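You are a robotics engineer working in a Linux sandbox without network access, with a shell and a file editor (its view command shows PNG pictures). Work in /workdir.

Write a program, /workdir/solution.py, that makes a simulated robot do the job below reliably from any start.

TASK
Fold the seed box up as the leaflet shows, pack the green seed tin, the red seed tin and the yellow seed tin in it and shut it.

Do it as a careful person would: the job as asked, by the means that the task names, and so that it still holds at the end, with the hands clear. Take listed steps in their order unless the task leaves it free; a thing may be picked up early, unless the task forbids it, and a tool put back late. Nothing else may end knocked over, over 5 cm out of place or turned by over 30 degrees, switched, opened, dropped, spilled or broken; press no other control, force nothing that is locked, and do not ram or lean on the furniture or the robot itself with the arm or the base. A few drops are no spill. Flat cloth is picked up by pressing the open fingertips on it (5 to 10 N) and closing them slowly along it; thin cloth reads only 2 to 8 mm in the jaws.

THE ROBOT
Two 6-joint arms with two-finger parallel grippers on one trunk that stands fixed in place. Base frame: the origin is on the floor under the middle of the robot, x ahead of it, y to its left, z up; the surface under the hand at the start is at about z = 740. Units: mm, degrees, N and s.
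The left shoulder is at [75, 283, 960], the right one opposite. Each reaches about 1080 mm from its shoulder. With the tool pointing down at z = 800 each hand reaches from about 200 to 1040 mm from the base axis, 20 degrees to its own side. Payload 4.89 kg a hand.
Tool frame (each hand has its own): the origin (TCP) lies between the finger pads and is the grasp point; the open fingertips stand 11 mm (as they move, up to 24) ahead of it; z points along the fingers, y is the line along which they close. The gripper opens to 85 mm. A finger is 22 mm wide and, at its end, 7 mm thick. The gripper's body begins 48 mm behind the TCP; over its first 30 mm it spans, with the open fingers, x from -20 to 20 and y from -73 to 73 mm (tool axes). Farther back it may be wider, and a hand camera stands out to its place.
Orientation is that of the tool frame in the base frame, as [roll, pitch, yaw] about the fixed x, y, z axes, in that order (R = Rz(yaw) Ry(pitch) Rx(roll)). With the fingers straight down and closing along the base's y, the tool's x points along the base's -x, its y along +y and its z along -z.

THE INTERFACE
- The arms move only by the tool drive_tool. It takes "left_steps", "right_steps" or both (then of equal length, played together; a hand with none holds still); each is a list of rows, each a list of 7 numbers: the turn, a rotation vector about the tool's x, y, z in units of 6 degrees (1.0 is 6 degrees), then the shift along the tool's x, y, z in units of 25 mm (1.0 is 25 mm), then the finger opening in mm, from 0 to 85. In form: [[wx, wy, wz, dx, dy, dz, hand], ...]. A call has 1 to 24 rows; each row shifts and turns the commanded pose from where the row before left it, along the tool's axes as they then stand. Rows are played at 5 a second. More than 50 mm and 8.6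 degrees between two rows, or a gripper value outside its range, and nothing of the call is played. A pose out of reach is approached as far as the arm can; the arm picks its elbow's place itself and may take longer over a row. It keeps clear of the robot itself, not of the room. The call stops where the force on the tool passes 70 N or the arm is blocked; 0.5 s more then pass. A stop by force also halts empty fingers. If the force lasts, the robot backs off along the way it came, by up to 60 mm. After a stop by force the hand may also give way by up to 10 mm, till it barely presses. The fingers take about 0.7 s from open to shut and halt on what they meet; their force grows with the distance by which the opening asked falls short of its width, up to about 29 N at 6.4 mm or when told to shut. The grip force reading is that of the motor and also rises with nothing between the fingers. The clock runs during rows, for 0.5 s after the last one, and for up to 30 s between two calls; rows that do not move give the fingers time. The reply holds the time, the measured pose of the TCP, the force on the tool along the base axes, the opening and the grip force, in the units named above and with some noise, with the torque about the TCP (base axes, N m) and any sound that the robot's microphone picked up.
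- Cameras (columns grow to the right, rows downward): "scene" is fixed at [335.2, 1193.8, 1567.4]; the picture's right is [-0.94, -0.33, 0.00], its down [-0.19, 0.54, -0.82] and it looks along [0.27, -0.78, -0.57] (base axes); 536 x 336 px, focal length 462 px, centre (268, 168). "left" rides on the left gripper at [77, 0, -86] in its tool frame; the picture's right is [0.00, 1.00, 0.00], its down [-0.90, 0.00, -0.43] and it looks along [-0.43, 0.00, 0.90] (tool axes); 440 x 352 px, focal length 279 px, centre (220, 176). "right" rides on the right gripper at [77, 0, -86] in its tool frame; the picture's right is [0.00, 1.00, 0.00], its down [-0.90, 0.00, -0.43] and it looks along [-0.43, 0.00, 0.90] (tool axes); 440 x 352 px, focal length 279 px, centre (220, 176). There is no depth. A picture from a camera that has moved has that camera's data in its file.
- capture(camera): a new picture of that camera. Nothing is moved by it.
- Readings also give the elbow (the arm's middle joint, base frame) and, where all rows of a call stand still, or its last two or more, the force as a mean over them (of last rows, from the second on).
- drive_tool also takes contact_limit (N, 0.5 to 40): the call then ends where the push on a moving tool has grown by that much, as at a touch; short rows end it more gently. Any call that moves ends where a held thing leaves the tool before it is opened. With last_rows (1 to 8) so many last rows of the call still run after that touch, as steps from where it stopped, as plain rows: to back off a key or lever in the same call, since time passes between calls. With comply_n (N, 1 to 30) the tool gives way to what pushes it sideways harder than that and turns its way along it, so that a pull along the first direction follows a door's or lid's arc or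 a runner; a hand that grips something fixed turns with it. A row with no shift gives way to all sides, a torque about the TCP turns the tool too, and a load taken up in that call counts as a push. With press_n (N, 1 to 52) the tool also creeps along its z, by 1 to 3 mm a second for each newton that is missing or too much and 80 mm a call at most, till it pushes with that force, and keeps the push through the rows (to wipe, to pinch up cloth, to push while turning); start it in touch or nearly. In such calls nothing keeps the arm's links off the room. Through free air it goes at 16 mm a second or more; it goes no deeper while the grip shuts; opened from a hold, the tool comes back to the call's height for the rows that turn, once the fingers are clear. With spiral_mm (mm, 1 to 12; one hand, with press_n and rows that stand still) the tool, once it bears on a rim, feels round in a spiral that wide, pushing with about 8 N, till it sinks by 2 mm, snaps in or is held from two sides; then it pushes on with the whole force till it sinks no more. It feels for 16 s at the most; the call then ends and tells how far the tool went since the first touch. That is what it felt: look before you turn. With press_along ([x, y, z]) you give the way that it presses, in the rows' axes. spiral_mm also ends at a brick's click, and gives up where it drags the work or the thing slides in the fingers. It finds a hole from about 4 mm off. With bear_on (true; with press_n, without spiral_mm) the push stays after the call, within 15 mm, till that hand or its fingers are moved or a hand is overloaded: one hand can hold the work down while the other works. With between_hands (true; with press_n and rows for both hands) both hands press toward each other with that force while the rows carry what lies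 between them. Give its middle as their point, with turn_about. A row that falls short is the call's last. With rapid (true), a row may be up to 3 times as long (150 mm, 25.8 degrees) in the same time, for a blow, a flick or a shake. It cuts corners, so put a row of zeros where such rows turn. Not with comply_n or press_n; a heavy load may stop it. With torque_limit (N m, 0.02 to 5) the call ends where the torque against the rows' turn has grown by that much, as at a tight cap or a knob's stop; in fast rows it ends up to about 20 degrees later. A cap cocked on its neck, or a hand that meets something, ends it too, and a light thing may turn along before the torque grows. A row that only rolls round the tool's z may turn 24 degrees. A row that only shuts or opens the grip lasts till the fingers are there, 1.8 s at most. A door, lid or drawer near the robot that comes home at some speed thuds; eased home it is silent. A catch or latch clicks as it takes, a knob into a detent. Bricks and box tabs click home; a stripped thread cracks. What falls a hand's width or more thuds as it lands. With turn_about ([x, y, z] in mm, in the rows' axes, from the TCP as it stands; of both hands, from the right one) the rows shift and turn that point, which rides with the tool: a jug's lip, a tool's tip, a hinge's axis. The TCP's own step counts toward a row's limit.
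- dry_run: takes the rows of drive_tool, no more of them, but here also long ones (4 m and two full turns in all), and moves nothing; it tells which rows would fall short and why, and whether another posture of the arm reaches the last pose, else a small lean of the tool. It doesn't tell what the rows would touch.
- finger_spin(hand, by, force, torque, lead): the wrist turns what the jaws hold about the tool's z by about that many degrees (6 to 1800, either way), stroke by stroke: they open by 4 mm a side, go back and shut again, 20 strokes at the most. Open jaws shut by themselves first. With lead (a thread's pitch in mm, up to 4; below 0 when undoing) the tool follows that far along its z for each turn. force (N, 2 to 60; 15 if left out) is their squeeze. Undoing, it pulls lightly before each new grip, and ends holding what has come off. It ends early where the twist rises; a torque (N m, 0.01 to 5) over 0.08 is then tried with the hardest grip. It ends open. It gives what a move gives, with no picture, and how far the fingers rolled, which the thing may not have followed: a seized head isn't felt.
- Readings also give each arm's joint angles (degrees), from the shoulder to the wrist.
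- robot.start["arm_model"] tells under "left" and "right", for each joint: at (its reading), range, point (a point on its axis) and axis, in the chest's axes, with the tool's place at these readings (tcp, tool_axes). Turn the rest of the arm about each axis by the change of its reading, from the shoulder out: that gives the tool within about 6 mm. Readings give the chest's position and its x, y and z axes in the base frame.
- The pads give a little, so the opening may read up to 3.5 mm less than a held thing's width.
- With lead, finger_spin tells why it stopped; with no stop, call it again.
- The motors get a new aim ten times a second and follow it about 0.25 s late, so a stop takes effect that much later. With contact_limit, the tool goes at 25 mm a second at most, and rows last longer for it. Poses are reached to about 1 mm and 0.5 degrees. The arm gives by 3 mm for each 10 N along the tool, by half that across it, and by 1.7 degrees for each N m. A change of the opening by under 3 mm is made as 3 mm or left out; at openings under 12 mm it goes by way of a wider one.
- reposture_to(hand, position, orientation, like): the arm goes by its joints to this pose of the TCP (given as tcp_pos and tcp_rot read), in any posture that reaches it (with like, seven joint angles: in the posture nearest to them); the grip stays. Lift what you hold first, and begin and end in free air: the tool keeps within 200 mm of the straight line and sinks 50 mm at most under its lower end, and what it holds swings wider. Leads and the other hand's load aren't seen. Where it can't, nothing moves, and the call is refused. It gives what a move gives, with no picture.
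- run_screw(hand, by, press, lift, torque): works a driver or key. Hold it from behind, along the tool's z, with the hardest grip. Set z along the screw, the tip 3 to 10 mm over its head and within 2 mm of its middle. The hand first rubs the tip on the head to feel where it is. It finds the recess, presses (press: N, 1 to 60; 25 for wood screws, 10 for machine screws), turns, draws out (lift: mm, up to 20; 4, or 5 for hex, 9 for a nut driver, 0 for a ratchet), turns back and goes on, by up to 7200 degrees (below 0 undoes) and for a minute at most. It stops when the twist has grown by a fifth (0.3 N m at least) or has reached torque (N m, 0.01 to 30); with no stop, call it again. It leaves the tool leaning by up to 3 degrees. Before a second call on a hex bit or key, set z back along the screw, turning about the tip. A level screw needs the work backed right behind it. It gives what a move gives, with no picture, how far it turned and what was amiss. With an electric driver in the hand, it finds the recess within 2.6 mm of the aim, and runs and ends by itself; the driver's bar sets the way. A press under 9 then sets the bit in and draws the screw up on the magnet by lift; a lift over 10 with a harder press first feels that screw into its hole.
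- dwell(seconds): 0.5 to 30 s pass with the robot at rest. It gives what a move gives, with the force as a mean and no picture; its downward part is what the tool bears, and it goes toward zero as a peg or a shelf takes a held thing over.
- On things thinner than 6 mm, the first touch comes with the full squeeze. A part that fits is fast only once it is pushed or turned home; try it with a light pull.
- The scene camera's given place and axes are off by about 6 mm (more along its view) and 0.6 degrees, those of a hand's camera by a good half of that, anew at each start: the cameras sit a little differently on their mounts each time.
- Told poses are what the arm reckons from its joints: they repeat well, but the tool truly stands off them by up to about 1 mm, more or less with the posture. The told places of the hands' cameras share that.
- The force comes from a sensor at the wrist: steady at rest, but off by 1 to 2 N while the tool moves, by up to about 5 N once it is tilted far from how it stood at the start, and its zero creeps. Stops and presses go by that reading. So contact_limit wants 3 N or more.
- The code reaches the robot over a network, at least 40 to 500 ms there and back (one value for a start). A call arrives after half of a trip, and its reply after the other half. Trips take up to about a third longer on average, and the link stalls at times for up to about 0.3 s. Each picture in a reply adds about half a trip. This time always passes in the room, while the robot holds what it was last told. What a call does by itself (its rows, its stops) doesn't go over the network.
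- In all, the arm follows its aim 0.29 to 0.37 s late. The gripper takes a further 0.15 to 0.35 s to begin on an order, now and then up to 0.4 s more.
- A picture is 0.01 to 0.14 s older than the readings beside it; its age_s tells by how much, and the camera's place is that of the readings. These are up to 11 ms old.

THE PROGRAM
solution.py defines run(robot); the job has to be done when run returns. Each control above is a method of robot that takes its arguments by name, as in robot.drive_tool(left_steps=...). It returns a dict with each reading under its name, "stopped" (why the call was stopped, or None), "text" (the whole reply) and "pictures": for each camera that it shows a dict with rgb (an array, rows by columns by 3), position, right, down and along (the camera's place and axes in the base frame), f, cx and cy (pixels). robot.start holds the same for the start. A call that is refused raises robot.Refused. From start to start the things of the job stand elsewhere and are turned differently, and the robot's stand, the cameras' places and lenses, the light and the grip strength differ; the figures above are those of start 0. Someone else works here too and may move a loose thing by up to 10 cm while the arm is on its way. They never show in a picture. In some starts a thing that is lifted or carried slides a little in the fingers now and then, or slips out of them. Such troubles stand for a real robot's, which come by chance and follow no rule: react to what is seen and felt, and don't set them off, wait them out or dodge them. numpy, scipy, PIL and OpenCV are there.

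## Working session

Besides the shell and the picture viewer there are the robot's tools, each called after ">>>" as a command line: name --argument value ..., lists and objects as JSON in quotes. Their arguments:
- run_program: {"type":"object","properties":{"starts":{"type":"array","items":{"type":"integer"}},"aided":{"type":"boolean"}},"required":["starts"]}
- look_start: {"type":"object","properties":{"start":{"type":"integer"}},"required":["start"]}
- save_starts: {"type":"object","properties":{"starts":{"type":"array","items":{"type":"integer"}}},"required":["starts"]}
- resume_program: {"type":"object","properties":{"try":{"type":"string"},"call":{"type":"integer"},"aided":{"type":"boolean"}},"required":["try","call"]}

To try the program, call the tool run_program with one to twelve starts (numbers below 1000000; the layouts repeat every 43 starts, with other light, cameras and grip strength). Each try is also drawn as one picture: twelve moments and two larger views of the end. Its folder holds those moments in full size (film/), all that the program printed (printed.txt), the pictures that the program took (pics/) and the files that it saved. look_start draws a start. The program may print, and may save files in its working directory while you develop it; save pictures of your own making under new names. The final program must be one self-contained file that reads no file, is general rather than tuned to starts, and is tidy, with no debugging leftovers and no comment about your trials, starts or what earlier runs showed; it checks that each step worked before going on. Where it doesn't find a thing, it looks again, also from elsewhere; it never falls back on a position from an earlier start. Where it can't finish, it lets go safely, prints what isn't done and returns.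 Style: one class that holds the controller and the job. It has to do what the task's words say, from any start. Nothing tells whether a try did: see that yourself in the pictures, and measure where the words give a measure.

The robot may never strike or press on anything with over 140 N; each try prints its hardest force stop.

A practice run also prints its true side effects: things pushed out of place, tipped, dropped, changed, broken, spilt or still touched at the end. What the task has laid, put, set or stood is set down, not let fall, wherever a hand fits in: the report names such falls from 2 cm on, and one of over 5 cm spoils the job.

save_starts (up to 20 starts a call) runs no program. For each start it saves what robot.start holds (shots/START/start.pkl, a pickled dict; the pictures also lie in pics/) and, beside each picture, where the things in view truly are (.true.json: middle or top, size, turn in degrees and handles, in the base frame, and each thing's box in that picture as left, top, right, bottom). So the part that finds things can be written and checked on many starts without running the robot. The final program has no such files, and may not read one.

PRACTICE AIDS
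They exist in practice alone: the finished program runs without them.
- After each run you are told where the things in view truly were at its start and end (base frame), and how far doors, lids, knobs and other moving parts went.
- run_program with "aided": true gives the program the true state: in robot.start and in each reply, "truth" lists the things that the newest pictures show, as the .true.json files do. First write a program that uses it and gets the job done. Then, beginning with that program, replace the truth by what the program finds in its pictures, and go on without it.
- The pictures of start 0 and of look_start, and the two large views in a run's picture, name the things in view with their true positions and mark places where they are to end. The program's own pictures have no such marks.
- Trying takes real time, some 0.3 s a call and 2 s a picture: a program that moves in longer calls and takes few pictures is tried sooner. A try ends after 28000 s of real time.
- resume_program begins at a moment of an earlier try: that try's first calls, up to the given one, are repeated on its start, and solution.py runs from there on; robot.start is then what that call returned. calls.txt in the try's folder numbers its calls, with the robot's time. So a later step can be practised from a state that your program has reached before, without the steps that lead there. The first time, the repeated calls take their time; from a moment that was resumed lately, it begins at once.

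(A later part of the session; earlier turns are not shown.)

```bash
cd /workdir; sed -n 420,800p src/d_job.py
```

```text
        def sweep(angle, opening=0):
            point = vec(su * (98 - 40 * sin(angle)), 88.3 + 40 * cos(angle), 10)
            return self.pose(point + su * U * (opening / 2 + 3) * (opening > 0), turn, opening)

        def astride(opening, outer):
            return self.pose((su * (outer - opening / 2), 55, 10), turn, opening)

        self.pin("sides")
        if not self.sweep_ear("left", su, 1):
            self.look_on()
            return False
        self.travel("left", sweep(35))
        self.go("left", *(sweep(60, w) for w in (0, 20, 35, 50, 65, 65)), *(sweep(a, 65) for a in np.linspace(70, 135, 7)))
        self.go("left", *(astride(w, 101) for w in (40, 30, 20, 12)), *[astride(0, 94)] * 14)
        self.go("left", *(astride(w, 104) for w in (25, 40, 40)), self.pose((su * 84, 75, 70), turn, 40))
        return self.measure(name, 98) > 90

    def fold_front_ear(self, flank):
        self.pin("front")
        self.clear_tins()
        swept = self.sweep_ear("right", FLANKS[flank], -1)
        return self.measure(f"{flank} front ear", 85 if swept else -40) > 70

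    def fold_ears(self):
        for end, action in (("back", self.fold_back_ear), ("front", self.fold_front_ear)):
            for flank in FLANKS:
                self.repeat(f"the {flank} {end} ear doesn't stay folded", action, flank)

    def raise_front_wall(self):
        """Kinks the front end up twice by the friction on its edge, wedges a finger under it and creases the wall."""
        def wedge(angle, radius=88):
            return self.pose(FRONT_CREASE + radius * heading(180 - angle), down(20, 90), touch=(-11, 0))

        self.pin("front")
        self.clear_tins()
        inward = about(Z, self.box[2]) @ V
        rise = np.cumsum([0.5, 0.7, 1, 1, 1.5, 1.5] + [2] * 4 + [3] * 4 + [4] * 6 + [0] * 4)
        for _ in range(2):
            if self.catch_edge("right", vec(0, -199.3, 0), -V, down(yaw=90), (-11, 0), 15):
                self.press("right", [self.shifted("right", z * Z + z ** 2 / 95 * inward) for z in rise], 15, inward)
                self.go("right", wedge(15, 130), step=10)
                self.anchor("right")
        self.go("right", wedge(4, 125), wedge(5, 102), *(wedge(a) for a in (12, 30, 50, 70, 85, 100, 100)), step=6)
        self.go("right", *(wedge(a) for a in (75, 50, 25)), wedge(22, 125), step=15)
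        self.look_on([{"front wall": wall, "wall top": 2, "inner wall": inner}
                      for wall, inner in ((43, 18), (43, 2), (22, 10), (0, 20), (0, 0))])
        return self.folds["front wall"] > 33

    def roll_inner_wall(self):
        """Pushes the front wall up, creases its top, rolls the inner wall down and pinches it into its slots."""
        def astride(z, opening, front=-94.5, lean=0):
            span = max(opening, 12)
            return self.pose((0, front, z), down(lean), opening, (0, -span / 2), span)

        self.pin("front")
        self.travel("right", astride(18, 21, -215, 55), height=130)
        self.go("right", *(astride(z, 21, v, 55) for v, z in (
            (-165, 20), (-149, 32), (-135, 40), (-119, 44), (-105, 45), (-96, 43))), step=8)
        self.go("right", *[astride(17, 21, -96.5, 55)] * 10, step=4)
        self.go("right", *(astride(z, w, lean=lean) for z, w, lean in (
            (28, 24, 40), (34, 28, 25), (34, 32, 10), (26, 34, 0), (7, 34, 0), (7, 34, 0))), step=4)
        for front in (-96, -101):
            self.go("right", *(astride(7, w, front) for w in (27, 27, 19, 19, 0, 0, 0)))
            if self.opening("right") < 13:
                break
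        self.go("right", *[astride(7, 0)] * 3)
        locked = 7 < self.opening("right") < 13
        self.go("right", *[self.pose((0, -86, 12), down(), 40)] * 3, self.pose((0, -86, 95), down(), 40))
        sprung = {"front wall": 50, "wall top": 30, "inner wall": 30}
        self.look_on([LOCKED, sprung] if locked else [sprung, LOCKED])
        return self.locked

    def seat_tabs(self):
        self.pin("front")
        self.travel("right", self.pose((0, -87.5, 70), down()))
        seated = self.land("right", self.pose((0, -87.5, 61), down()), 28) and self.fingertip("right")[2] < 56
        self.release("right")
        return seated

    def fold_front(self):
        self.repeat("the front wall doesn't rise", self.raise_front_wall)
        self.repeat("the inner wall doesn't lock", self.roll_inner_wall)
        self.repeat("the tabs don't go home", self.seat_tabs)

    def raise_back_wall(self):
        """Hooks a fingertip under the near wing, where it overhangs the bench, and swings the back wall upright."""
        def hook(angle, depth):
            spot = BACK_CREASE + 125 * heading(angle) + (depth - 132) * U
            return self.pose(spot, about(V, -40) @ down(-52), touch=(-11, 0))

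        def overhang():
            return self.bench_front - self.world((-132, 216, 0))[0]

        if overhang() < 15:
            self.station[0] = self.box[0] + overhang() - 24
            self.bring_box(1)
        self.pin("back")
        depth = min(12, overhang() - 7)
        self.travel("left", hook(-10, -18))
        self.go("left", hook(-10, depth), step=5, contact_limit=6)
        self.go("left", hook(-4, depth), hook(2, depth), *(hook(a, 16) for a in np.linspace(8, 92, 16)))
        self.go("left", *(hook(a, 16) for a in np.linspace(84, 14, 9)), hook(14, -22))
        self.folds["back wall"] = 35
        return self.measure("back wall", 35) > 22

    def fold_back_wall(self):
        self.repeat("the back wall doesn't rise", self.raise_back_wall)

    def lay_lid_down(self):
        """Lays the lid back on the bench, which bears it while its wings and flap are folded."""
        def arc(angle):
            return self.pose(BACK_CREASE + 90 * heading(angle) + 2 * Z, down())

        self.pin("back")
        start = self.folds["back wall"] + 15
        self.travel("left", arc(start))
        self.go("left", *(arc(a) for a in np.linspace(start, 3, 9)))
        self.bear_down("left", 15, rows=15)
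        self.folds["back wall"] = 0
        return self.measure("back wall", 0) < 15

    def fold_wing(self, flank):
        """Folds a wing flat onto the lid and holds it there, after which it stands about square."""
        name = f"{flank} wing"
        self.pin("lid")
        arc = self.swing("left", name, 240, 41.5, 32, 165, down(-20))
        if arc:
            self.bear_down("left", 9, rows=5)
            self.back_off("left", arc, 165, 90)
            self.folds[name] = 94
        return self.measure(name, self.folds[name]) > 80

    def fold_flap(self):
        """Creases the flap only to square: its spring against the inner wall is what keeps the lid shut."""
        self.pin("lid")
        arc = self.swing("left", "flap", 0, 42.4, 32, 96, down(yaw=-90))
        if arc:
            self.back_off("left", arc, 96, 40)
            self.folds["flap"] = 47
        return self.measure("flap", self.folds["flap"]) > 30

    def lift_lid(self):
        """Takes the lid by its near wing and swings it up with the back wall, then lets it sink back."""
        def swung(angle, opening=0):
            turn = about(U, angle)
            return self.pose(BACK_CREASE + turn @ (vec(-91.5, 235, 12) - BACK_CREASE), turn @ down(-40, -90), opening)

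        self.pin("back")
        self.travel("left", swung(0, 40))
        self.go("left", *[swung(0)] * 3)
        raised = 1.5 < self.opening("left") < 6
        if raised:
            self.go("left", *(swung(a) for a in np.linspace(6, 90, 15)))
            self.call("dwell", seconds=3)
            raised = self.opening("left") > 1.5
            self.go("left", *(swung(a) for a in np.linspace(83, 42, 7)))
        self.go("left", *[self.shifted("left", 0, 40)] * 3)
        self.go("left", self.shifted("left", -80 * self.aims["left"][1][:, 2]))
        self.folds["back wall"] = 35 * raised
        return self.measure("back wall", 35 * raised) > 22

    def fold_lid_flaps(self):
        self.repeat("the lid doesn't lie down", self.lay_lid_down)
        for flank in FLANKS:
            self.repeat(f"the {flank} wing doesn't stay folded", self.fold_wing, flank)
        self.repeat("the flap doesn't stay creased", self.fold_flap)
        self.repeat("the lid doesn't rise again", self.lift_lid)
        self.park_left()

    def park_left(self):
        self.travel("left", self.pose((0, 370, 270), down(-30)))

    # ---------------------------------------------------------------- packing

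    def tin_pose(self, spot, turn, height, opening):
        return self.base_pose(vec(*spot, self.bench + height), down(yaw=wrap(turn - 45, 180) + 45), opening, span=TIN[1])

    def lies_packed(self, tin):
        """Whether the tin lies on the floor, beside the other tins and out of the way of the wings and flap."""
        outline = (tin.at, tin.turn, TIN[:2] / 2)
        return self.wall_gap(outline) > 5 and all(self.gap(outline, thing) > -5 for thing in self.neighbours(tin))

    def take_tin(self, colour):
        """Looks at a tin from just above it and grips it across its width. Tells whether it is held."""
        tin = self.look_at_tin(colour, self.tin_pose(self.tins[colour].at, self.tins[colour].turn, 90, 85))
        if tin is None or self.grasp_room(tin, tin.at) < -4:
            return False
        opening, floor, above = (66, CARD, 62) if self.in_box(tin) else (78, 0, 30)
        if tin.whole:
            self.travel("right", self.tin_pose(tin.at, tin.turn, above, opening))
            if self.go("right", self.tin_pose(tin.at, tin.turn, floor + 5, opening), step=8, contact_limit=6):
                self.go("right", *[self.shifted("right", 0, 0)] * 3)
                if abs(self.opening("right") - TIN[1]) < 5:
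                    return True
            self.go("right", *[self.shifted("right", 0, opening)] * 3)
        self.unsettled.add(colour)
        return False

    def set_down(self, floor):
        """Lowers the held tin onto a floor of that height. Tells whether it got there."""
        drop = self.fingertip("right")[2] - floor - 3
        self.go("right", self.shifted("right", -drop * Z), step=5, carrying=True, contact_limit=6)
        return self.fingertip("right")[2] < floor + 20

    def holds_tin(self):
        return self.aims["right"][2] == 0 and self.opening("right") > TIN[1] - 10

    def carry_tin(self, colour):
        """Carries the held tin low over the bench, lifts it over the wall and sets it down in its place."""
        tin, (u, v, turn) = self.tins[colour], SLOTS[colour]
        slot, turn = self.world((u, v, 0))[:2], self.box[2] + turn
        line = np.linspace(tin.at, slot, 40)
        clear = np.cumprod(self.box_gap(tin, line, (55, 70)) > 0).sum()
        way = [self.tin_pose(spot, tin.turn, z, 0) for spot, z in (
            (tin.at, 34), (line[max(0, clear - 1)], 34), (line[max(0, clear - 1)], 80))]
        above = self.tin_pose(slot, turn, 80, 0)
        self.unsettled.add(colour)
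        arrived = self.go("right", *way, above, carrying=True) and self.set_down(CARD)
        if not arrived and self.holds_tin():
            self.go("right", above, *reversed(way), carrying=True)
            self.set_down(0)
        tin.at, tin.turn = self.measured("right")[0][:2], turn if arrived else tin.turn
        if not self.holds_tin():
            self.fallen.add(colour)
        elif arrived:
            self.unsettled.discard(colour)
            self.packed.add(colour)
        self.go("right", *[self.shifted("right", 0, 63)] * 3)
        self.go("right", self.shifted("right", (95 - self.fingertip("right")[2]) * Z))

    def pack_next(self):
        """Does the next thing that the packing needs. Tells whether all tins then lie in the box."""
        colour = min(set(COLOURS) - self.packed, key=COLOURS.index)
        self.bring_box(3)
        self.park_left()
        tin = self.tins[colour]
        if colour in self.unsettled or self.grasp_room(tin, tin.at) < 0:
            self.slide_tin(colour, to_grasp=True)
        elif self.take_tin(colour):
            self.carry_tin(colour)
            view = self.look("right", -50)
            seen = [self.find_tin(view, colour) for colour in self.packed]
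            self.packed = {tin.colour for tin in seen if tin and self.lies_packed(tin)}
        return len(self.packed) == len(COLOURS)

    def pack(self):
        self.look("right", -50)
        self.repeat("not all tins lie in the box", self.pack_next, tries=30)

    # ---------------------------------------------------------------- shutting

    @staticmethod
    def on_lid(wall, lid, radius):
        """A point on the lid's outer face, radius from its crease, given the back wall's and lid's angles."""
        return BACK_CREASE + 51 * heading(wall) + radius * heading(wall + lid) + 1.5 * heading(wall + lid - 90)

    def on_flap(self, lid, flap):
        return self.on_lid(90, lid, 173.2) - 1.5 * heading(lid) + 25 * heading(90 + lid + flap) + 1.5 * heading(lid + flap)

    def span_lid(self, lid, play=0):
        """The open left hand with one finger on the lid and the other behind the back wall."""
        spot = self.on_lid(90, lid, 72)
        lean = -np.degrees(np.arccos(min(0.97, (92.9 + play - spot[1]) / 79)))
        return self.pose(spot, down(lean), 79, (0, -39.5))

    def lower_lid(self):
        """The left hand pushes the lid up and over from behind while the right holds the front wall."""
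        self.travel("right", self.pose((0, -87.5, 75), down(42), touch=(0, -6.5)))
        if not self.land("right", self.pose((0, -87.5, 57), down(42), touch=(0, -6.5)), 20):
            return False
        behind = [self.pose(self.on_lid(*spot), down(-55), touch=(0, -7)) for spot in (
            (18, 0, 190), (20, 0, 79), (35, 0, 79), (50, 0, 79), (65, 0, 79), (80, 3, 79), (90, 8, 79), (91, 30, 79))]
        self.travel("left", self.pose((0, 370, 190), down(-35)))
        self.go("left", *behind[:2])
        self.go("left", *behind[2:], step=12)
        self.go("left", *(self.pose(self.on_lid(91, 30, 79), down(-55), w, (0, -7 - w / 2))
                          for w in (15, 30, 45, 60, 79, 79)))
        self.go("left", *(self.span_lid(*spot) for spot in ((40, 4), (46, 3), (52, 2), (58, 2))), step=5)
        self.release("right")
        self.go("right", self.pose((0, -115, 80), down(42), touch=(0, 6.5)), self.pushing((0, -150, 100)))
        self.anchor("right")
        self.go("left", *(self.span_lid(lid, 0.5) for lid in (64, 70, 73)), step=5)
        return True

    def pushing(self, point):
        return self.pose(point, down(33), touch=(0, 6.5))

    def tuck_flap(self):
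        """The right fingertip bends the flap past square and leads it down behind the front wall."""
        self.go("right", *(self.pushing(self.on_flap(70, flap)) for flap in (30, 45, 60, 75)), step=8)
        self.go("right", *(self.pushing(self.on_flap(70, flap) + 5 * V) for flap in (90, 100, 108)), step=4)
        bent = ((72, 107), (75, 106), (78, 104))
        self.drive({"left": [self.span_lid(lid + 3) for lid, _ in bent],
                    "right": [self.pushing(self.on_flap(*angles) + 5 * V) for angles in bent]}, step=4)
        self.drive({"left": [self.span_lid(lid) for lid in (83, 85, 87)],
                    "right": [self.pushing((0, v, 63.5)) for v in (-76, -77, -78)]}, step=2)
        self.go("right", self.pushing((0, -84, 64)), self.pushing((0, -115, 80)))
        self.go("left", *(self.span_lid(lid) for lid in (89, 92)), step=2)

    def look_at_lid(self):
        """Tells whether the lid lies shut."""
        states = [{"back wall": wall, "lid": lid, "flap": flap} for wall, lid, flap in (
            (89, 91, 88), (87, 82, 90), (76, 57, 55), (62, 40, 52), (50, 20, 48), (35, 0, 48))]
        self.look("right", -90, sorted(states, key=lambda state: abs(state["lid"] - self.folds["lid"])))
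        return self.folds["lid"] > 86

    def shut_lid(self):
        self.bring_box(3)
        self.park_left()
        if self.lower_lid():
            self.tuck_flap()
            self.travel("right", self.pose((0, -62, 85), down(33), touch=(0, -6.5)))
            self.go("right", self.pose((0, -62, 51), down(33), touch=(0, -6.5)), step=4, contact_limit=12)
            back = about(Z, self.box[2]) @ V
            self.go("left", *[self.shifted("left", 4 * back + Z, 85)] * 3, self.shifted("left", 30 * back + 90 * Z, 85))
            self.park_left()
            self.folds["lid"] = 91
        self.travel("right", self.pose((0, -170, 110), down(20)))
        return self.look_at_lid()

    def shut(self):
        self.repeat("the lid doesn't stay shut", self.shut_lid)

    # ---------------------------------------------------------------- the job

    def let_go(self):
        """Sets down a tin that is held and takes both hands off the work, backward or else upward."""
        if self.holds_tin():
            with suppress(self.Blocked):
                self.set_down(0)
        for hand in HANDS:
            for way in (-self.aims[hand][1][:, 2], Z):
                with suppress(self.Blocked):
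                    self.release(hand)
                    self.go(hand, *[self.shifted(hand, 0, min(85, self.opening(hand) + 10))] * 3)
                    self.go(hand, self.shifted(hand, 70 * way))
                    break

    def run(self):
        steps = [("finding the things", self.survey), ("setting the blank out", self.set_out),
                 ("folding the sides", self.fold_sides), ("folding the ears", self.fold_ears),
                 ("folding the front wall", self.fold_front), ("raising the back wall", self.fold_back_wall),
                 ("folding the lid's wings and flap", self.fold_lid_flaps), ("packing the tins", self.pack),
                 ("shutting the lid", self.shut)]
        for index, (_, step) in enumerate(steps):
            try:
                step()
            except Exception as error:
                print(f"Stopped: {error}. Not done: {', '.join(name for name, _ in steps[index:])}.")
                with suppress(self.robot.Refused):
                    self.let_go()
                return
        print("The box is folded, packed and shut.")


def run(robot):
    SeedBoxJob(robot).run()
```

```bash
cd /workdir; cat src/c_vision.py; cat tools/build.sh; cat tools/ed.py; cat tools/lg.sh tools/lga.sh tools/lgp.sh
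```

```text
    # ---------------------------------------------------------------- pictures

    def snap(self, hand):
        """A hand camera's picture as colours relative to the bench, with the robot masked out."""
        picture = self.call("capture", camera=hand)["pictures"][hand]
        logs = np.log(cv2.GaussianBlur(picture["rgb"].astype(np.float32), (0, 0), 0.8) + 4)
        red, green, blue = logs.transpose(2, 0, 1)
        view = SimpleNamespace(
            hand=hand, origin=picture["position"] - self.height_errors[hand] * Z, f=picture["f"],
            axes=np.column_stack([picture[k] for k in ("right", "down", "along")]),
            centre=vec(picture["cx"], picture["cy"]) - 0.5,
            warm=red - blue, tint=green - (red + blue) / 2, light=logs.mean(axis=2))
        view.rough = np.sqrt((cv2.blur(view.light ** 2, (5, 5)) - cv2.blur(view.light, (5, 5)) ** 2).clip(0))
        covered = np.zeros(red.shape, np.uint8)
        for name in HANDS:
            balls = self.robot_balls(name, with_arm=name != hand)
            pixels, depths = self.project(view, balls[:, :3])
            for pixel, depth, radius in zip(pixels, depths, balls[:, 3]):
                if depth > radius + 10:
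                    size = view.f * (radius + (2 if name == hand else 6)) / np.sqrt(depth ** 2 - radius ** 2)
                    cv2.circle(covered, tuple(int(c) for c in pixel), int(size) + 1, 1, -1)
        dark = view.light < np.percentile(view.light, 80) - 1.1
        view.clear = (covered == 0) & (cv2.dilate(dark.astype(np.uint8), np.ones((3, 3))) == 0)
        if hand not in self.bench_colour:
            self.bench_colour[hand] = self.palest_colour(view)
        view.warm -= self.bench_colour[hand][0]
        view.tint -= self.bench_colour[hand][1]
        view.clear_card = view.clear & (abs(view.tint - 0.15 * np.maximum(view.warm, 0)) < 0.12)
        return view

    @staticmethod
    def palest_colour(view):
        """The bench's colour: the strongest of the colours that are cooler than card and straw."""
        warm, tint = view.warm[view.clear], view.tint[view.clear]
        levels = np.percentile(warm, 8) + np.arange(-0.02, 0.15, 0.01)
        level = max(levels, key=lambda x: np.count_nonzero(abs(warm - x) < 0.03))
        near = abs(warm - level) < 0.05
        return float(np.median(warm[near])), float(np.median(tint[near]))

    def camera(self, view, mount=None):
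        mount = self.mounts[view.hand] if mount is None else mount
        return view.origin + view.axes @ mount[:3], view.axes @ about(mount[3:], 1)

    def project(self, view, points, mount=None):
        origin, axes = self.camera(view, mount)
        local = (points - origin) @ axes
        return view.centre + view.f * local[..., :2] / np.maximum(local[..., 2:], 1), local[..., 2]

    def unproject(self, view, pixels, height):
        origin, axes = self.camera(view)
        rays = np.concatenate([(pixels - view.centre) / view.f, np.ones_like(pixels[..., :1])], -1) @ axes.T
        return origin + rays * (self.bench + height - origin[2]) / np.minimum(rays[..., 2:], -0.05)

    @staticmethod
    def sample(picture, pixels):
        pixels = pixels.astype(np.float32)
        return cv2.remap(picture.astype(np.float32, copy=False), pixels[..., 0], pixels[..., 1], cv2.INTER_LINEAR)

    @staticmethod
    def cardness(view):
        """1 where the picture shows card, -1 where it shows the bench, 0 where it doesn't tell."""
        return np.clip(3 * (2 * view.warm / CARD_WARMTH - 1), -1, 1) * view.clear_card

    def plan_view(self, view, picture, corner, shape, cell):
        """A picture laid flat on the bench: rows run along the base's x, columns along its y."""
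        rows, columns = np.indices(shape)
        points = np.dstack([corner[0] + cell * rows, corner[1] + cell * columns, np.full(shape, self.bench)])
        return self.sample(picture, self.project(view, points)[0])

    def on_bench(self, points, margin):
        return (points[..., 0] > self.bench_front + margin) & (points[..., 1] > self.bench_end + margin)

    def bench_border(self, views, corner, size, axis):
        """Where, along the base's x or y, the ground gives way to the bench's grey in a patch; else None."""
        plans = [self.plan_view(v, -self.cardness(v), corner, np.array(size) // 2, 2) for v in views]
        grey = cv2.blur(np.moveaxis(np.clip(sum(plans), -1, 1), axis, 0).astype(np.float32), (1, 7))
        rise = np.minimum(grey[8:], -grey[:-8]).clip(0).sum(axis=1)
        return corner[axis] + 2 * int(rise.argmax()) + 7 if rise.max() > (60, 30)[axis] else None

    def find_bench(self, views):
        """Finds the bench's front edge and its right-hand end."""
        self.bench_front = self.bench_border(views, (330, -760), (600, 1360), 0)
        self.bench_end = self.bench_front and self.bench_border(views, (self.bench_front + 10, -760), (250, 600), 1)
        return self.bench_end is not None

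    # ---------------------------------------------------------------- finding the box

    def place_panels(self, box, folds):
        """Each panel's turn and shift from its flat outline into the base frame."""
        placed = {"floor": (about(Z, box[2]), vec(box[0], box[1], self.bench))}
        for name, (parent, crease, outward, _) in PANELS.items():
            if parent:
                turn, shift = placed[parent]
                pivot = vec(*crease, CARD / 2)
                fold = about((outward[1], -outward[0], 0), folds[name])
                placed[name] = (turn @ fold, turn @ (pivot - fold @ pivot) + shift)
        return placed

    def silhouette(self, placed, to_pixels, shape):
        mask = np.zeros(shape, np.uint8)
        for name, (turn, shift) in placed.items():
            corners = np.array([(u, v, z) for u, v in PANELS[name][3] for z in (0, CARD)]) @ turn.T + shift
            hull = cv2.convexHull(np.round(to_pixels(corners).clip(-9000, 9000) * 8).astype(np.int32))
            cv2.fillConvexPoly(mask, hull, 1, shift=3)
        return mask

    def seen_outline(self, view, placed, mount=None, zoom=1):
        shape = zoom * np.array(view.warm.shape)
        return self.silhouette(placed, lambda points: zoom * self.project(view, points, mount)[0], shape)

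    def search_box(self, views, turns, reach):
        """Coarse pose of the box: its outline is slid and turned over the pictures laid flat."""
        cell, half = 4, 105
        span = half + int(reach / cell)
        corner = self.box[:2] - cell * span
        rows, columns = np.indices((2 * span + 1,) * 2)
        inside = self.on_bench(np.dstack([corner[0] + cell * rows, corner[1] + cell * columns]), 4)
        plans = [self.plan_view(v, self.cardness(v), corner, inside.shape, cell) * inside for v in views]
        best = (-np.inf, self.box)
        for turn in turns:
            placed = self.place_panels(self.box + turn * Z, self.folds)
            score = 0
            for view, plan in zip(views, plans):
                def flat(points):
                    cast = self.unproject(view, self.project(view, points)[0], 0)
                    cast = np.where(points[:, 2:] < self.bench + 2 * CARD, points, cast)
                    return ((cast[:, :2] - self.box[:2]) / cell + half)[:, ::-1]
                mask = self.silhouette(placed, flat, (2 * half + 1,) * 2)
                pattern = 2.0 * mask - cv2.dilate(mask, np.ones((13, 13)))
                score = score + cv2.matchTemplate(plan, pattern.astype(np.float32), cv2.TM_CCORR)
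            if score.max() > best[0]:
                spot = np.unravel_index(score.argmax(), score.shape)
                best = (score.max(), vec(*(corner + cell * (np.array(spot) + half)), self.box[2] + turn))
        return best[1]

    def trace_edges(self, view, placed, reach, mount=None):
        """Looks across the model's outline, up to reach pixels, for the step from card to bench."""
        mask = self.seen_outline(view, placed, mount, zoom=4)
        names, spots, pixels, normals = [], [], [], []
        for name, (turn, shift) in placed.items():
            outline = np.array([(u, v, 0) for u, v in PANELS[name][3]], float)
            for start, end in zip(outline, np.roll(outline, -1, axis=0)):
                count = int(np.linalg.norm(end - start) / 5)
                if count < 3:
                    continue
                line = np.linspace(start, end, count + 1)[1:-1]
                faces = np.stack([line, line + CARD * Z])
                seen = self.project(view, faces @ turn.T + shift, mount)[0]
                run = seen[0, -1] - seen[0, 0]
                if np.linalg.norm(run) < count - 2:
                    continue
                for normal in (unit((run[1], -run[0])), unit((-run[1], run[0]))):
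                    outer = int((seen[1] - seen[0]).mean(axis=0) @ normal > 0)
                    names += [name] * len(line)
                    spots.append(faces[outer])
                    pixels.append(seen[outer])
                    normals.append(np.tile(normal, (len(line), 1)))
        names, spots, pixels, normals = np.array(names), np.vstack(spots), np.vstack(pixels), np.vstack(normals)
        probes = pixels[:, None] + normals[:, None] * vec(-4, 0, 0.6, 2.5, 4, 7)[:, None]
        keep = self.sample(mask, 4 * probes[:, 2:]).max(axis=1) < 0.5
        keep &= self.sample(view.clear_card, probes).min(axis=1) > 0.99
        keep &= self.on_bench(self.unproject(view, probes[:, -1], 0), 4)
        if not keep.any():
            return None
        names, spots, pixels, normals = names[keep], spots[keep], pixels[keep], normals[keep]
        offsets = np.arange(-reach - 4, reach + 4.1, 0.5)
        rays = pixels[:, None] + normals[:, None] * offsets[:, None]
        warm = self.sample(view.warm, rays)
        blocked = 1 - self.sample(view.clear_card, rays)
        level = cv2.blur(warm, (5, 1))
        inner, outer = level[:, 2:-14], level[:, 14:-2]
        slope = warm[:, 6:-10] - warm[:, 10:-6]
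        valid = (inner - outer > 0.12) & (outer < 0.7 * CARD_WARMTH) & (cv2.blur(blocked, (17, 1))[:, 8:-8] < 0.01)
        score = np.where(valid, slope * (1 - 0.3 * abs(offsets[8:-8]) / reach), 0)
        peak = score.argmax(axis=1)[:, None]
        window = peak + 8 + np.arange(-4, 5)
        weight = np.take_along_axis(-np.gradient(warm, axis=1), window, axis=1).clip(1e-4) ** 2
        offset = (weight * offsets[window]).sum(axis=1) / weight.sum(axis=1) + EDGE_BLEED
        found = score.max(axis=1) > 0.04
        return SimpleNamespace(view=view, tried=len(found), names=names[found], spots=spots[found],
                               normals=normals[found], pixels=(pixels + normals * offset[:, None])[found])

    def fit_box(self, views, box, hinges=None, mounts=(), reaches=(12, 6, 3), traces=None):
        """Fits the box's pose, hinges (name: how far it may be off) and cameras' mounts to the outline seen.

        The outline is traced anew for each reach; traces that are given serve for the first."""
        hinges = hinges or {}
        first = np.concatenate([box, [self.folds[h] for h in hinges]] + [np.zeros(6)] * len(mounts))
        spread = np.concatenate([[20, 20, 6] if mounts else [1.5, 1.5, 0.6], list(hinges.values())]
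                                + [[5] * 3 + [0.5] * 3] * len(mounts))

        def unpack(x):
            folds = {**self.folds, **dict(zip(hinges, x[3:]))}
            return folds, {**self.mounts, **dict(zip(mounts, x[3 + len(hinges):].reshape(-1, 6)))}

        def misses(x, traces):
            folds, cameras = unpack(x)
            placed = self.place_panels(x[:3], folds)
            result = []
            for trace in traces:
                points = np.empty_like(trace.spots)
                for name, (turn, shift) in placed.items():
                    part = trace.names == name
                    points[part] = trace.spots[part] @ turn.T + shift
                pixels = self.project(trace.view, points, cameras[trace.view.hand])[0]
                result.append(((pixels - trace.pixels) * trace.normals).sum(axis=1))
            return np.concatenate(result + [(x - first) / spread])

        x = first
        for index, reach in enumerate(reaches):
            folds, cameras = unpack(x)
            if index or not traces:
                placed = self.place_panels(x[:3], folds)
                traces = [t for t in (self.trace_edges(v, placed, reach, cameras[v.hand]) for v in views) if t]
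            x = least_squares(misses, x, args=(traces,), bounds=(first - 45, first + 45), loss="cauchy",
                              f_scale=reach / 4, x_scale=spread, max_nfev=20).x
        matched = int(np.count_nonzero(abs(misses(x, traces)[:-len(x)]) < 1.5))
        share = matched / max(1, sum(t.tried for t in traces))
        folds, cameras = unpack(x)
        return SimpleNamespace(box=x[:3], folds=folds, mounts=cameras, traces=traces, matched=matched, share=share,
                               good=matched >= 35 and share > 0.6)

    def agreement(self, view, box, folds):
        """How many more pixels of card than of bench, or of the rough ground beyond it, the box would cover."""
        rows, columns = np.indices(view.warm.shape)
        ground = self.unproject(view, np.dstack([columns, rows]).astype(float), 0)
        smoothness = np.clip(2 - cv2.erode(view.rough, np.ones((5, 5))) / 0.012, -1, 1)
        cardness = self.cardness(view)
        evidence = np.where(self.on_bench(ground, 6), cardness, 0.5 * np.minimum(smoothness, cardness) * view.clear)
        return (evidence * self.seen_outline(view, self.place_panels(box, folds))).sum()

    def likeliest(self, view, options):
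        """The folds among options that explain the picture best; on a tie, the earliest."""
        if len(options) == 1:
            return options[0]
        scores = np.array([self.agreement(view, self.box, {**self.folds, **option}) for option in options])
        return options[int(np.argmax(scores > scores.max() - 120))]

    def ear_angle(self, view, name):
        """The angle at which an ear's fluted top edge shows against the box's floor; 0 if it doesn't."""
        _, root, bend, end, _ = (vec(u, v, CARD / 2) for u, v in PANELS[name][3])
        rim = np.vstack([np.linspace(root, bend, 14)[2:], np.linspace(bend, end, 6)[1:-1]])
        contrasts = {0: 0.04}
        for angle in range(45, 126, 2):
            turn, shift = self.place_panels(self.box, {**self.folds, name: angle})[name]
            pixels = self.project(view, rim @ turn.T + shift)[0]
            contrasts[angle] = np.percentile(self.sample(view.rough, pixels[None]), 10)
        return max(contrasts, key=contrasts.get)

    # ---------------------------------------------------------------- finding the tins

    def tin_shapes(self, view, mask, colour):
        """Middle and turn of each patch of the mask that could be a tin; whole tells that all of its face shows."""
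        mask = mask & (view.light > np.percentile(view.light, 80) - 1.5)
        mask = cv2.morphologyEx(mask.astype(np.uint8), cv2.MORPH_OPEN, np.ones((3, 3)))
        count, labels = cv2.connectedComponents(cv2.dilate(mask, np.ones((7, 7))))
        for label in range(1, count):
            pixels = np.argwhere((labels == label) & (mask > 0))[:, ::-1].astype(np.float32)
            if len(pixels) < 40:
                continue
            hull = cv2.convexHull(pixels)[:, 0].astype(float)
            flat = self.unproject(view, hull, TIN[2] - 2)[:, :2].astype(np.float32)
            middle, sides, turn = cv2.minAreaRect(flat)
            size = vec(max(sides), min(sides))
            if self.on_bench(np.array(middle), 0) and 35 < size[0] < 115 and size[1] < 80:
                yield SimpleNamespace(colour=colour, at=np.array(middle), size=size,
                                      turn=wrap(turn + 90 * (sides[1] > sides[0]), 180),
                                      whole=bool((abs(size - TIN[:2]) < (7, 8)).all()))

    def find_tin(self, view, colour):
        """The tin with a lid of that colour; one that has fallen may also show its bare bottom."""
        warm, tint = view.warm, view.tint
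        paint = {"green": (tint > 0.2) & (warm < 0.15),
                 "red": (tint < -0.15) & (warm > 0.3),
                 "yellow": (tint > 0.19) & (warm > 0.6) & (view.light > np.median(view.light) - 0.45)}[colour]
        shapes = list(self.tin_shapes(view, paint, colour))
        if colour in self.fallen:
            shapes += [bare for bare in self.tin_shapes(view, (warm < -0.09) & view.clear, colour) if bare.whole
                       and all(np.linalg.norm(bare.at - at) > 30 for at, *_ in self.neighbours(bare))]
        return min(shapes, key=lambda shape: abs(shape.size - TIN[:2]).sum(), default=None)
#!/bin/bash
# build.sh [dev]  -> solution.py
cd /workdir
{ cat src/a_head.py; echo; cat src/b_ctrl.py | sed '1{/^$/d}'; } > /dev/null
cat src/a_head.py src/b_ctrl.py <(echo) src/c_vision.py src/d_job.py > tmp/final.py
cp tmp/final.py solution.py
if [ "$1" = dev ]; then
cat >> solution.py <<EOT


def run(robot):
    import sys
    sys.path.insert(0, "/workdir/tools")
    import hook
    hook.run(SeedBoxJob, robot, globals(), ${2:-})
EOT
fi
python3 -c "import ast;ast.parse(open('/workdir/solution.py').read())"
def sub(path,*pairs):
    s=open(path).read()
    for a,b in pairs:
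        assert s.count(a)==1,(path,a,s.count(a))
        s=s.replace(a,b)
    open(path,'w').write(s)
def between(path,a,b,new):
    s=open(path).read(); i=s.index(a); k=s.index(b,i); open(path,'w').write(s[:i]+new+s[k:])
A,B,C,D=('/workdir/src/'+x+'.py' for x in('a_head','b_ctrl','c_vision','d_job'))
#!/bin/bash
# lg.sh run from to [extra-filter]
awk "/^## .* $2/,/^## .* $3/" /workdir/runs/$1/log.txt | sed 's/|[lr] F([^)]*) //; s/>> .stopped in row \([0-9]*\)[^:]*: \(.\{14\}\).*\]/STOP\1 \2/; s/<fold_front//; s/<fold_ears//; s/ real [0-9]*s//' | grep -v "CAP\|travel<\|tin .*whole${4:+\\|$4}" | cut -c1-170
#!/bin/bash
cat /workdir/runs/$1/log.txt | sed 's/|[lr] F([^)]*) //; s/>> .stopped in row \([0-9]*\)[^:]*: \(.\{14\}\).*\]/STOP\1 \2/; s/<fold_[a-z_]*//' | grep -v "CAP\|travel<\|tin .*whole" | cut -c1-170
#!/bin/bash
sed '/^## .* shut_lid/,$d' /workdir/runs/$1/log.txt | sed 's/|[lr] F([^)]*) //; s/>> .stopped in row \([0-9]*\)[^:]*: \(.\{14\}\).*\]/STOP\1 \2/; s/<pack_next//' | grep -v "CAP\|travel<\|fit (\|== pack\|release\|go<\|<module" | cut -c1-190 | uniq
```

```bash
cd /workdir; ls tools exp; cat tools/hook.py 2>/dev/null | head -150
```

```text
exp:
d1.py
d2.py
d3.py
d4.py
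e1.py
e10.py
e11.py
e12.py
e13.py
e14.py
e15.py
e16.py
e17.py
e2.py
e3.py
e4.py
e5.py
e6.py
e7.py
e8.py
e9.py
plan.txt
s1.py

tools:
__pycache__
boxm.py
build.sh
col.py
comp.py
dev.py
ed.py
geo.py
hook.py
last.sh
lg.sh
lga.sh
lgp.sh
mock.py
model.py
mont.py
off.py
ortho.py
prims.py
reach.py
recal.py
vt1.py
"""dev logging around the job class"""
import glob, inspect, os, pickle, time, traceback, copy
import numpy as np
from boxm import true_frame
np.set_printoptions(precision=1, suppress=True, linewidth=200)
SKIP = {'call', 'drive', 'go', '<genexpr>', 'wrapper', 'run', 'repeat', '<module>', 'snap', '<listcomp>', '<lambda>'}
AB = lambda n: ''.join(w[0] for w in n.split()).upper()
def f(a): return '(' + ','.join(f'{x:.0f}' if abs(x) > 99 else f'{x:.1f}' for x in a) + ')'
def run(Job, robot, G, stop=None, script=None):
    LOG = open('log.txt', 'w', buffering=1); t0 = time.time()
    def log(*a): print(*a, file=LOG)
    class Dev(Job):
        truth = {}; ttins = []; n = 0; last_ang = {}; done = []
        def take(s, r):
            t = r.get('truth')
            if t:
                t = t['things'] if isinstance(t, dict) else t
                s.truth = {x['name'].replace('seed box ', ''): x for x in t}
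                s.ttins = [x for x in t if x['name'] == 'seed tin']
        def where(s):
            st = [x for x in inspect.stack(0) if x.filename.endswith('solution.py') and x.function not in SKIP]
            return '<'.join(x.function for x in st[:2])
        def tb(s):
            try: return np.array(true_frame(s.truth))
            except Exception: return None
        def angs(s):
            cur = {AB(n): x['now'] for n, x in s.truth.items() if 'now' in x}
            ch = {k: v for k, v in cur.items() if abs(v - s.last_ang.get(k, 0)) > 1.5}
            s.last_ang = {**s.last_ang, **ch}
            out = ' '.join(f'{k}={v:.0f}' for k, v in sorted(ch.items()))
            tb = s.tb()
            if tb is not None and (getattr(s, 'last_tb', None) is None or np.abs((tb - s.last_tb) * (1, 1, 3)).max() > 1):
                s.last_tb = tb; out += f' BOX({tb[0]:.1f},{tb[1]:.1f},{tb[2]:.1f})'
            b = s.truth.get('seed box')
            if b and b.get('tilt', 0) > 1: out += f" tilt{b['tilt']}"
            return out
        def call(s, control, **a):
            r = Job.call(s, control, **a); s.n += 1; s.take(r)
            out = f"{s.n} {s.now['clock']:.0f} {s.where()}"
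            if control == 'capture': out += ' CAP ' + a['camera']
            else:
                opt = ''.join(f' {k[:5]}={a[k]}' for k in ('press_n', 'contact_limit') if k in a)
                out += opt
                for h in ('left', 'right'):
                    F = np.array(s.now[h + '_contact_force'])
                    if h + '_steps' in a:
                        e = s.measured(h)[0] - s.aims[h][0]
                        tip = s.fingertip(h) if s.box is not None else s.measured(h)[0]
                        out += f" |{h[0]}{len(a[h + '_steps'])} {f(tip)} w{s.opening(h):.1f}"
                        if np.abs(e).max() > 1.5: out += f' e{f(e)}'
                        if np.abs(F).max() > 3: out += f' F{f(F)}'
                    elif np.abs(F).max() > 5: out += f' |{h[0]} F{f(F)}'
                extra = [l[:110] for l in r['text'].split('\n') if l and not l.startswith(('clock', 'left_', 'right_', 'chest', 'stops so', 'left joints', 'right joints'))]
                if extra or r['stopped']: out += f" >> {r['stopped']!r:.40} {extra}"
            log(out, s.angs())
            return r
        def snap(s, hand):
            v = Job.snap(s, hand); v.n = s.n
            pickle.dump(dict(state=s.state(), truth=s.truth, ttins=s.ttins, hand=hand, where=s.where()), open(f'v{s.n:03d}.pkl', 'wb'))
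            return v
        def fit_box(s, views, box, hinges=None, mounts=(), **k):
            fit = Job.fit_box(s, views, box, hinges, mounts, **k); tb = s.tb()
            if 'reaches' in k and not mounts: return fit
            same = np.abs(fit.box - getattr(s, 'last_fit', 0)).max() < 1 and s.n == getattr(s, 'last_n', 0); s.last_fit, s.last_n = fit.box, s.n
            if not same: log(f"      fit {f(fit.box)} m{fit.matched} s{fit.share:.2f}" + (f' err{f(fit.box - tb)}' if tb is not None else '')
                + ''.join(f' {AB(h)}={fit.folds[h]:.0f}' for h in hinges or ()) + ''.join(f' {h}{np.round(fit.mounts[h], 2).tolist()}' for h in mounts))
            return fit
        def likeliest(s, view, options):
            o = Job.likeliest(s, view, options)
            if len(options) > 1 and options.index(o): log('      likeliest', options.index(o), list(o.values()))
            return o
        def find_tin(s, view, colour, *a, **k):
            t = Job.find_tin(s, view, colour, *a, **k)
            if t and (t.whole or 'look_at_tin' in s.where() or 'pack_next' in s.where()) and (s.n < 4 or 'tin' in s.where() or 'pack' in s.where()) and not s.where().startswith('note_tins<look_at'):
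                near = min(s.ttins, key=lambda x: np.linalg.norm(np.array(x['centre'][:2]) - t.at), default=None)
                log(f"      tin {colour} {f(t.at)} {t.turn:.0f} {f(t.size)} {'whole' if t.whole else 'part'}" + (f" err{f(t.at - near['centre'][:2])} {(t.turn - near['yaw'] + 90) % 180 - 90:.0f}" if near else ''))
            return t
        def state(s):
            return copy.deepcopy({k: v for k, v in s.__dict__.items() if k not in ('robot',) and not callable(v)} | {'now': {k: v for k, v in s.now.items() if k != 'pictures'}})
        def repeat(s, what, action, *a, **k):
            def wrapper(*a):
                s.mark(action.__name__ + ''.join('_' + str(x) for x in a))
                try: ok = action(*a)
                except Job.Blocked as e: print(f"{s.n} blocked {action.__name__}{a} {str(e)[:60]}"); raise
                log(f'   == {action.__name__}{a} -> {ok}')
                if not ok and action.__name__ != 'pack_next': print(f"{s.n} retry {action.__name__}{a}")
                return ok
            return Job.repeat(s, what, wrapper, *a, **k)
        def mark(s, name):
            pickle.dump(dict(s.state(), mark=name), open(f's{s.n:03d}_{name}.pkl', 'wb'))
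            log(f'## {s.n} {name} real {time.time() - t0:.0f}s')
    job = Dev(robot); job.take(robot.start)
    resumed = None
    if robot.start['clock'] > 0:
        best = []
        for p in glob.glob('/workdir/runs/*/s[0-9]*.pkl'):
            st = pickle.load(open(p, 'rb'))
            if abs(st['now']['clock'] - robot.start['clock']) < 1.5 and all(np.allclose(st['now'][h + '_tcp_pos'], robot.start[h + '_tcp_pos'], atol=1.5) for h in ('left', 'right')):
                best.append((p.split('/')[-2], -os.path.getmtime(p), p, st))
        _, _, p, st = sorted(best, key=lambda x: (-int(x[0][:3]), -x[1]))[0]
        resumed = st.pop('mark'); job.__dict__.update(st); job.take(robot.start); print('resumed', p)
    names = [s for s in G.get('DEV_STEPS', ('survey', 'set_out', 'fold_sides', 'fold_ears', 'fold_front', 'fold_lid_flaps', 'fold_back_wall', 'pack', 'shut'))]
    if script:
        exec(open(script).read(), dict(G, job=job, log=log, f=f))
        return
    for name in names:
        def step(name=name, real=getattr(job, name)):
            if name in job.done: return
            job.mark(name)
            try: real()
            except Job.Failed: raise
            except Exception: print(traceback.format_exc()[-400:]); raise
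            job.done = job.done + [name]
            print(f"{name} ok: call {job.n}, {job.now['clock']:.0f}s, real {time.time() - t0:.0f}s")
            if name == stop: raise SystemExit
        setattr(job, name, step)
    try: job.run()
    except SystemExit: pass
    except Exception: print(traceback.format_exc()[-1200:])
    if job.truth: print(' '.join(f"{AB(n)}={x['now']:.0f}" for n, x in sorted(job.truth.items()) if 'now' in x))
```

```bash
cd /workdir; tools/lg.sh 053_start47 roll_inner fold_back_wall | head -60; echo ------; tools/lg.sh 053_start44 roll_inner fold_back_wall | head -40
```

```text
## 165 roll_inner_wall
167 365 roll_inner_wall |r20 (1.1,-91.5,53.2) w21.1 e(1.1,-1.6,1.4) F(2.7,-6.2,1.2) FW=90 LFE=90 RFE=90 WT=33
168 369 roll_inner_wall |r16 (1.3,-89.3,38.8) w25.9 e(1.2,0.9,12.4) F(-3.5,-1.3,26.9) FW=88 IW=7 LS=90 RS=90 WT=98
169 374 roll_inner_wall |r20 (2.0,-76.7,14.9) w40.6 e(1.9,0.8,7.1) F(-0.9,-0.2,14.3) FW=90 IW=59
170 377 roll_inner_wall |r7 (1.9,-84.9,22.7) w19.5 e(1.6,4.6,15.5) STOP7 the held ['sto IW=63 WT=96
171 378 roll_inner_wall |r1 (1.9,-85.0,22.6) w19.5 e(1.6,4.5,15.4) F(-1.3,7.9,28.8) 
172 381 roll_inner_wall |r7 (0.4,-88.8,10.8) w14.7 e(0.3,5.7,3.8) F(0.2,14.1,8.6) IW=100 WT=72 BOX(708.5,151.4,1.0)
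173 382 roll_inner_wall |r3 (0.6,-88.8,10.7) w14.1 e(0.5,-0.5,3.7) F(-3.8,-3.5,8.9) 
174 384 roll_inner_wall |r6 (0.6,-85.9,95.0) w40.3 
      likeliest 1 [90, 82, 98, 89.5, 89.5, 90, 90]
      fit (705,151,0.9) m68 s0.91 err(-3.1,-0.6,-0.1) NBE=101 FBE=101
   == roll_inner_wall() -> True
## 176 seat_tabs
178 389 land<seat_tabs conta=6 |r2 (-0.2,-87.7,62.0) w0.0 
179 391 press<bear_down press=28 |r6 (-1.1,-88.1,53.7) w0.0 e(-1.1,-0.5,-5.3) F(0.3,3.0,27.7) 
180 393 release<seat_tabs |r5 (0.5,-87.9,68.5) w0.0 
   == seat_tabs() -> True
## 180 fold_back_wall
------
## 127 roll_inner_wall
129 304 roll_inner_wall |r20 (-0.1,-92.5,53.5) w21.2 e(-0.1,-2.5,1.8) F(-2.8,-9.5,5.7) FW=90 IW=4 LFE=90 RFE=91 WT=30
130 308 roll_inner_wall |r16 (-0.1,-89.1,39.4) w24.8 e(-0.0,1.1,13.0) F(-1.7,0.5,28.9) LS=90 RS=90 WT=99
131 313 roll_inner_wall |r20 (1.1,-78.0,10.2) w34.0 e(1.0,-0.4,3.2) F(-0.4,-4.0,8.1) IW=50
132 316 roll_inner_wall |r7 (0.3,-90.4,8.6) w9.2 e(0.3,-0.3,1.6) F(3.0,-3.4,4.9) IW=109 WT=71
133 317 roll_inner_wall |r3 (0.3,-90.3,8.6) w9.2 e(0.3,-1.6,1.6) F(-0.3,-6.8,5.0) 
134 319 roll_inner_wall |r6 (-0.4,-86.0,94.9) w40.5 IW=101 WT=78
      fit (603,233,-1.2) m67 s0.96 err(-2.9,-1.5,0.0) NBE=101 FBE=100
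   == roll_inner_wall() -> True
## 136 seat_tabs
138 324 land<seat_tabs conta=6 |r2 (-0.6,-86.7,61.5) w0.0 
139 326 press<bear_down press=28 |r6 (-1.8,-88.0,52.2) w0.0 e(-1.7,-0.5,-6.8) F(-1.2,2.1,28.0) >> None ['heard: click, click'] IW=90 WT=90
140 328 release<seat_tabs |r5 (-0.4,-87.2,67.1) w0.0 
   == seat_tabs() -> True
## 140 fold_back_wall
```

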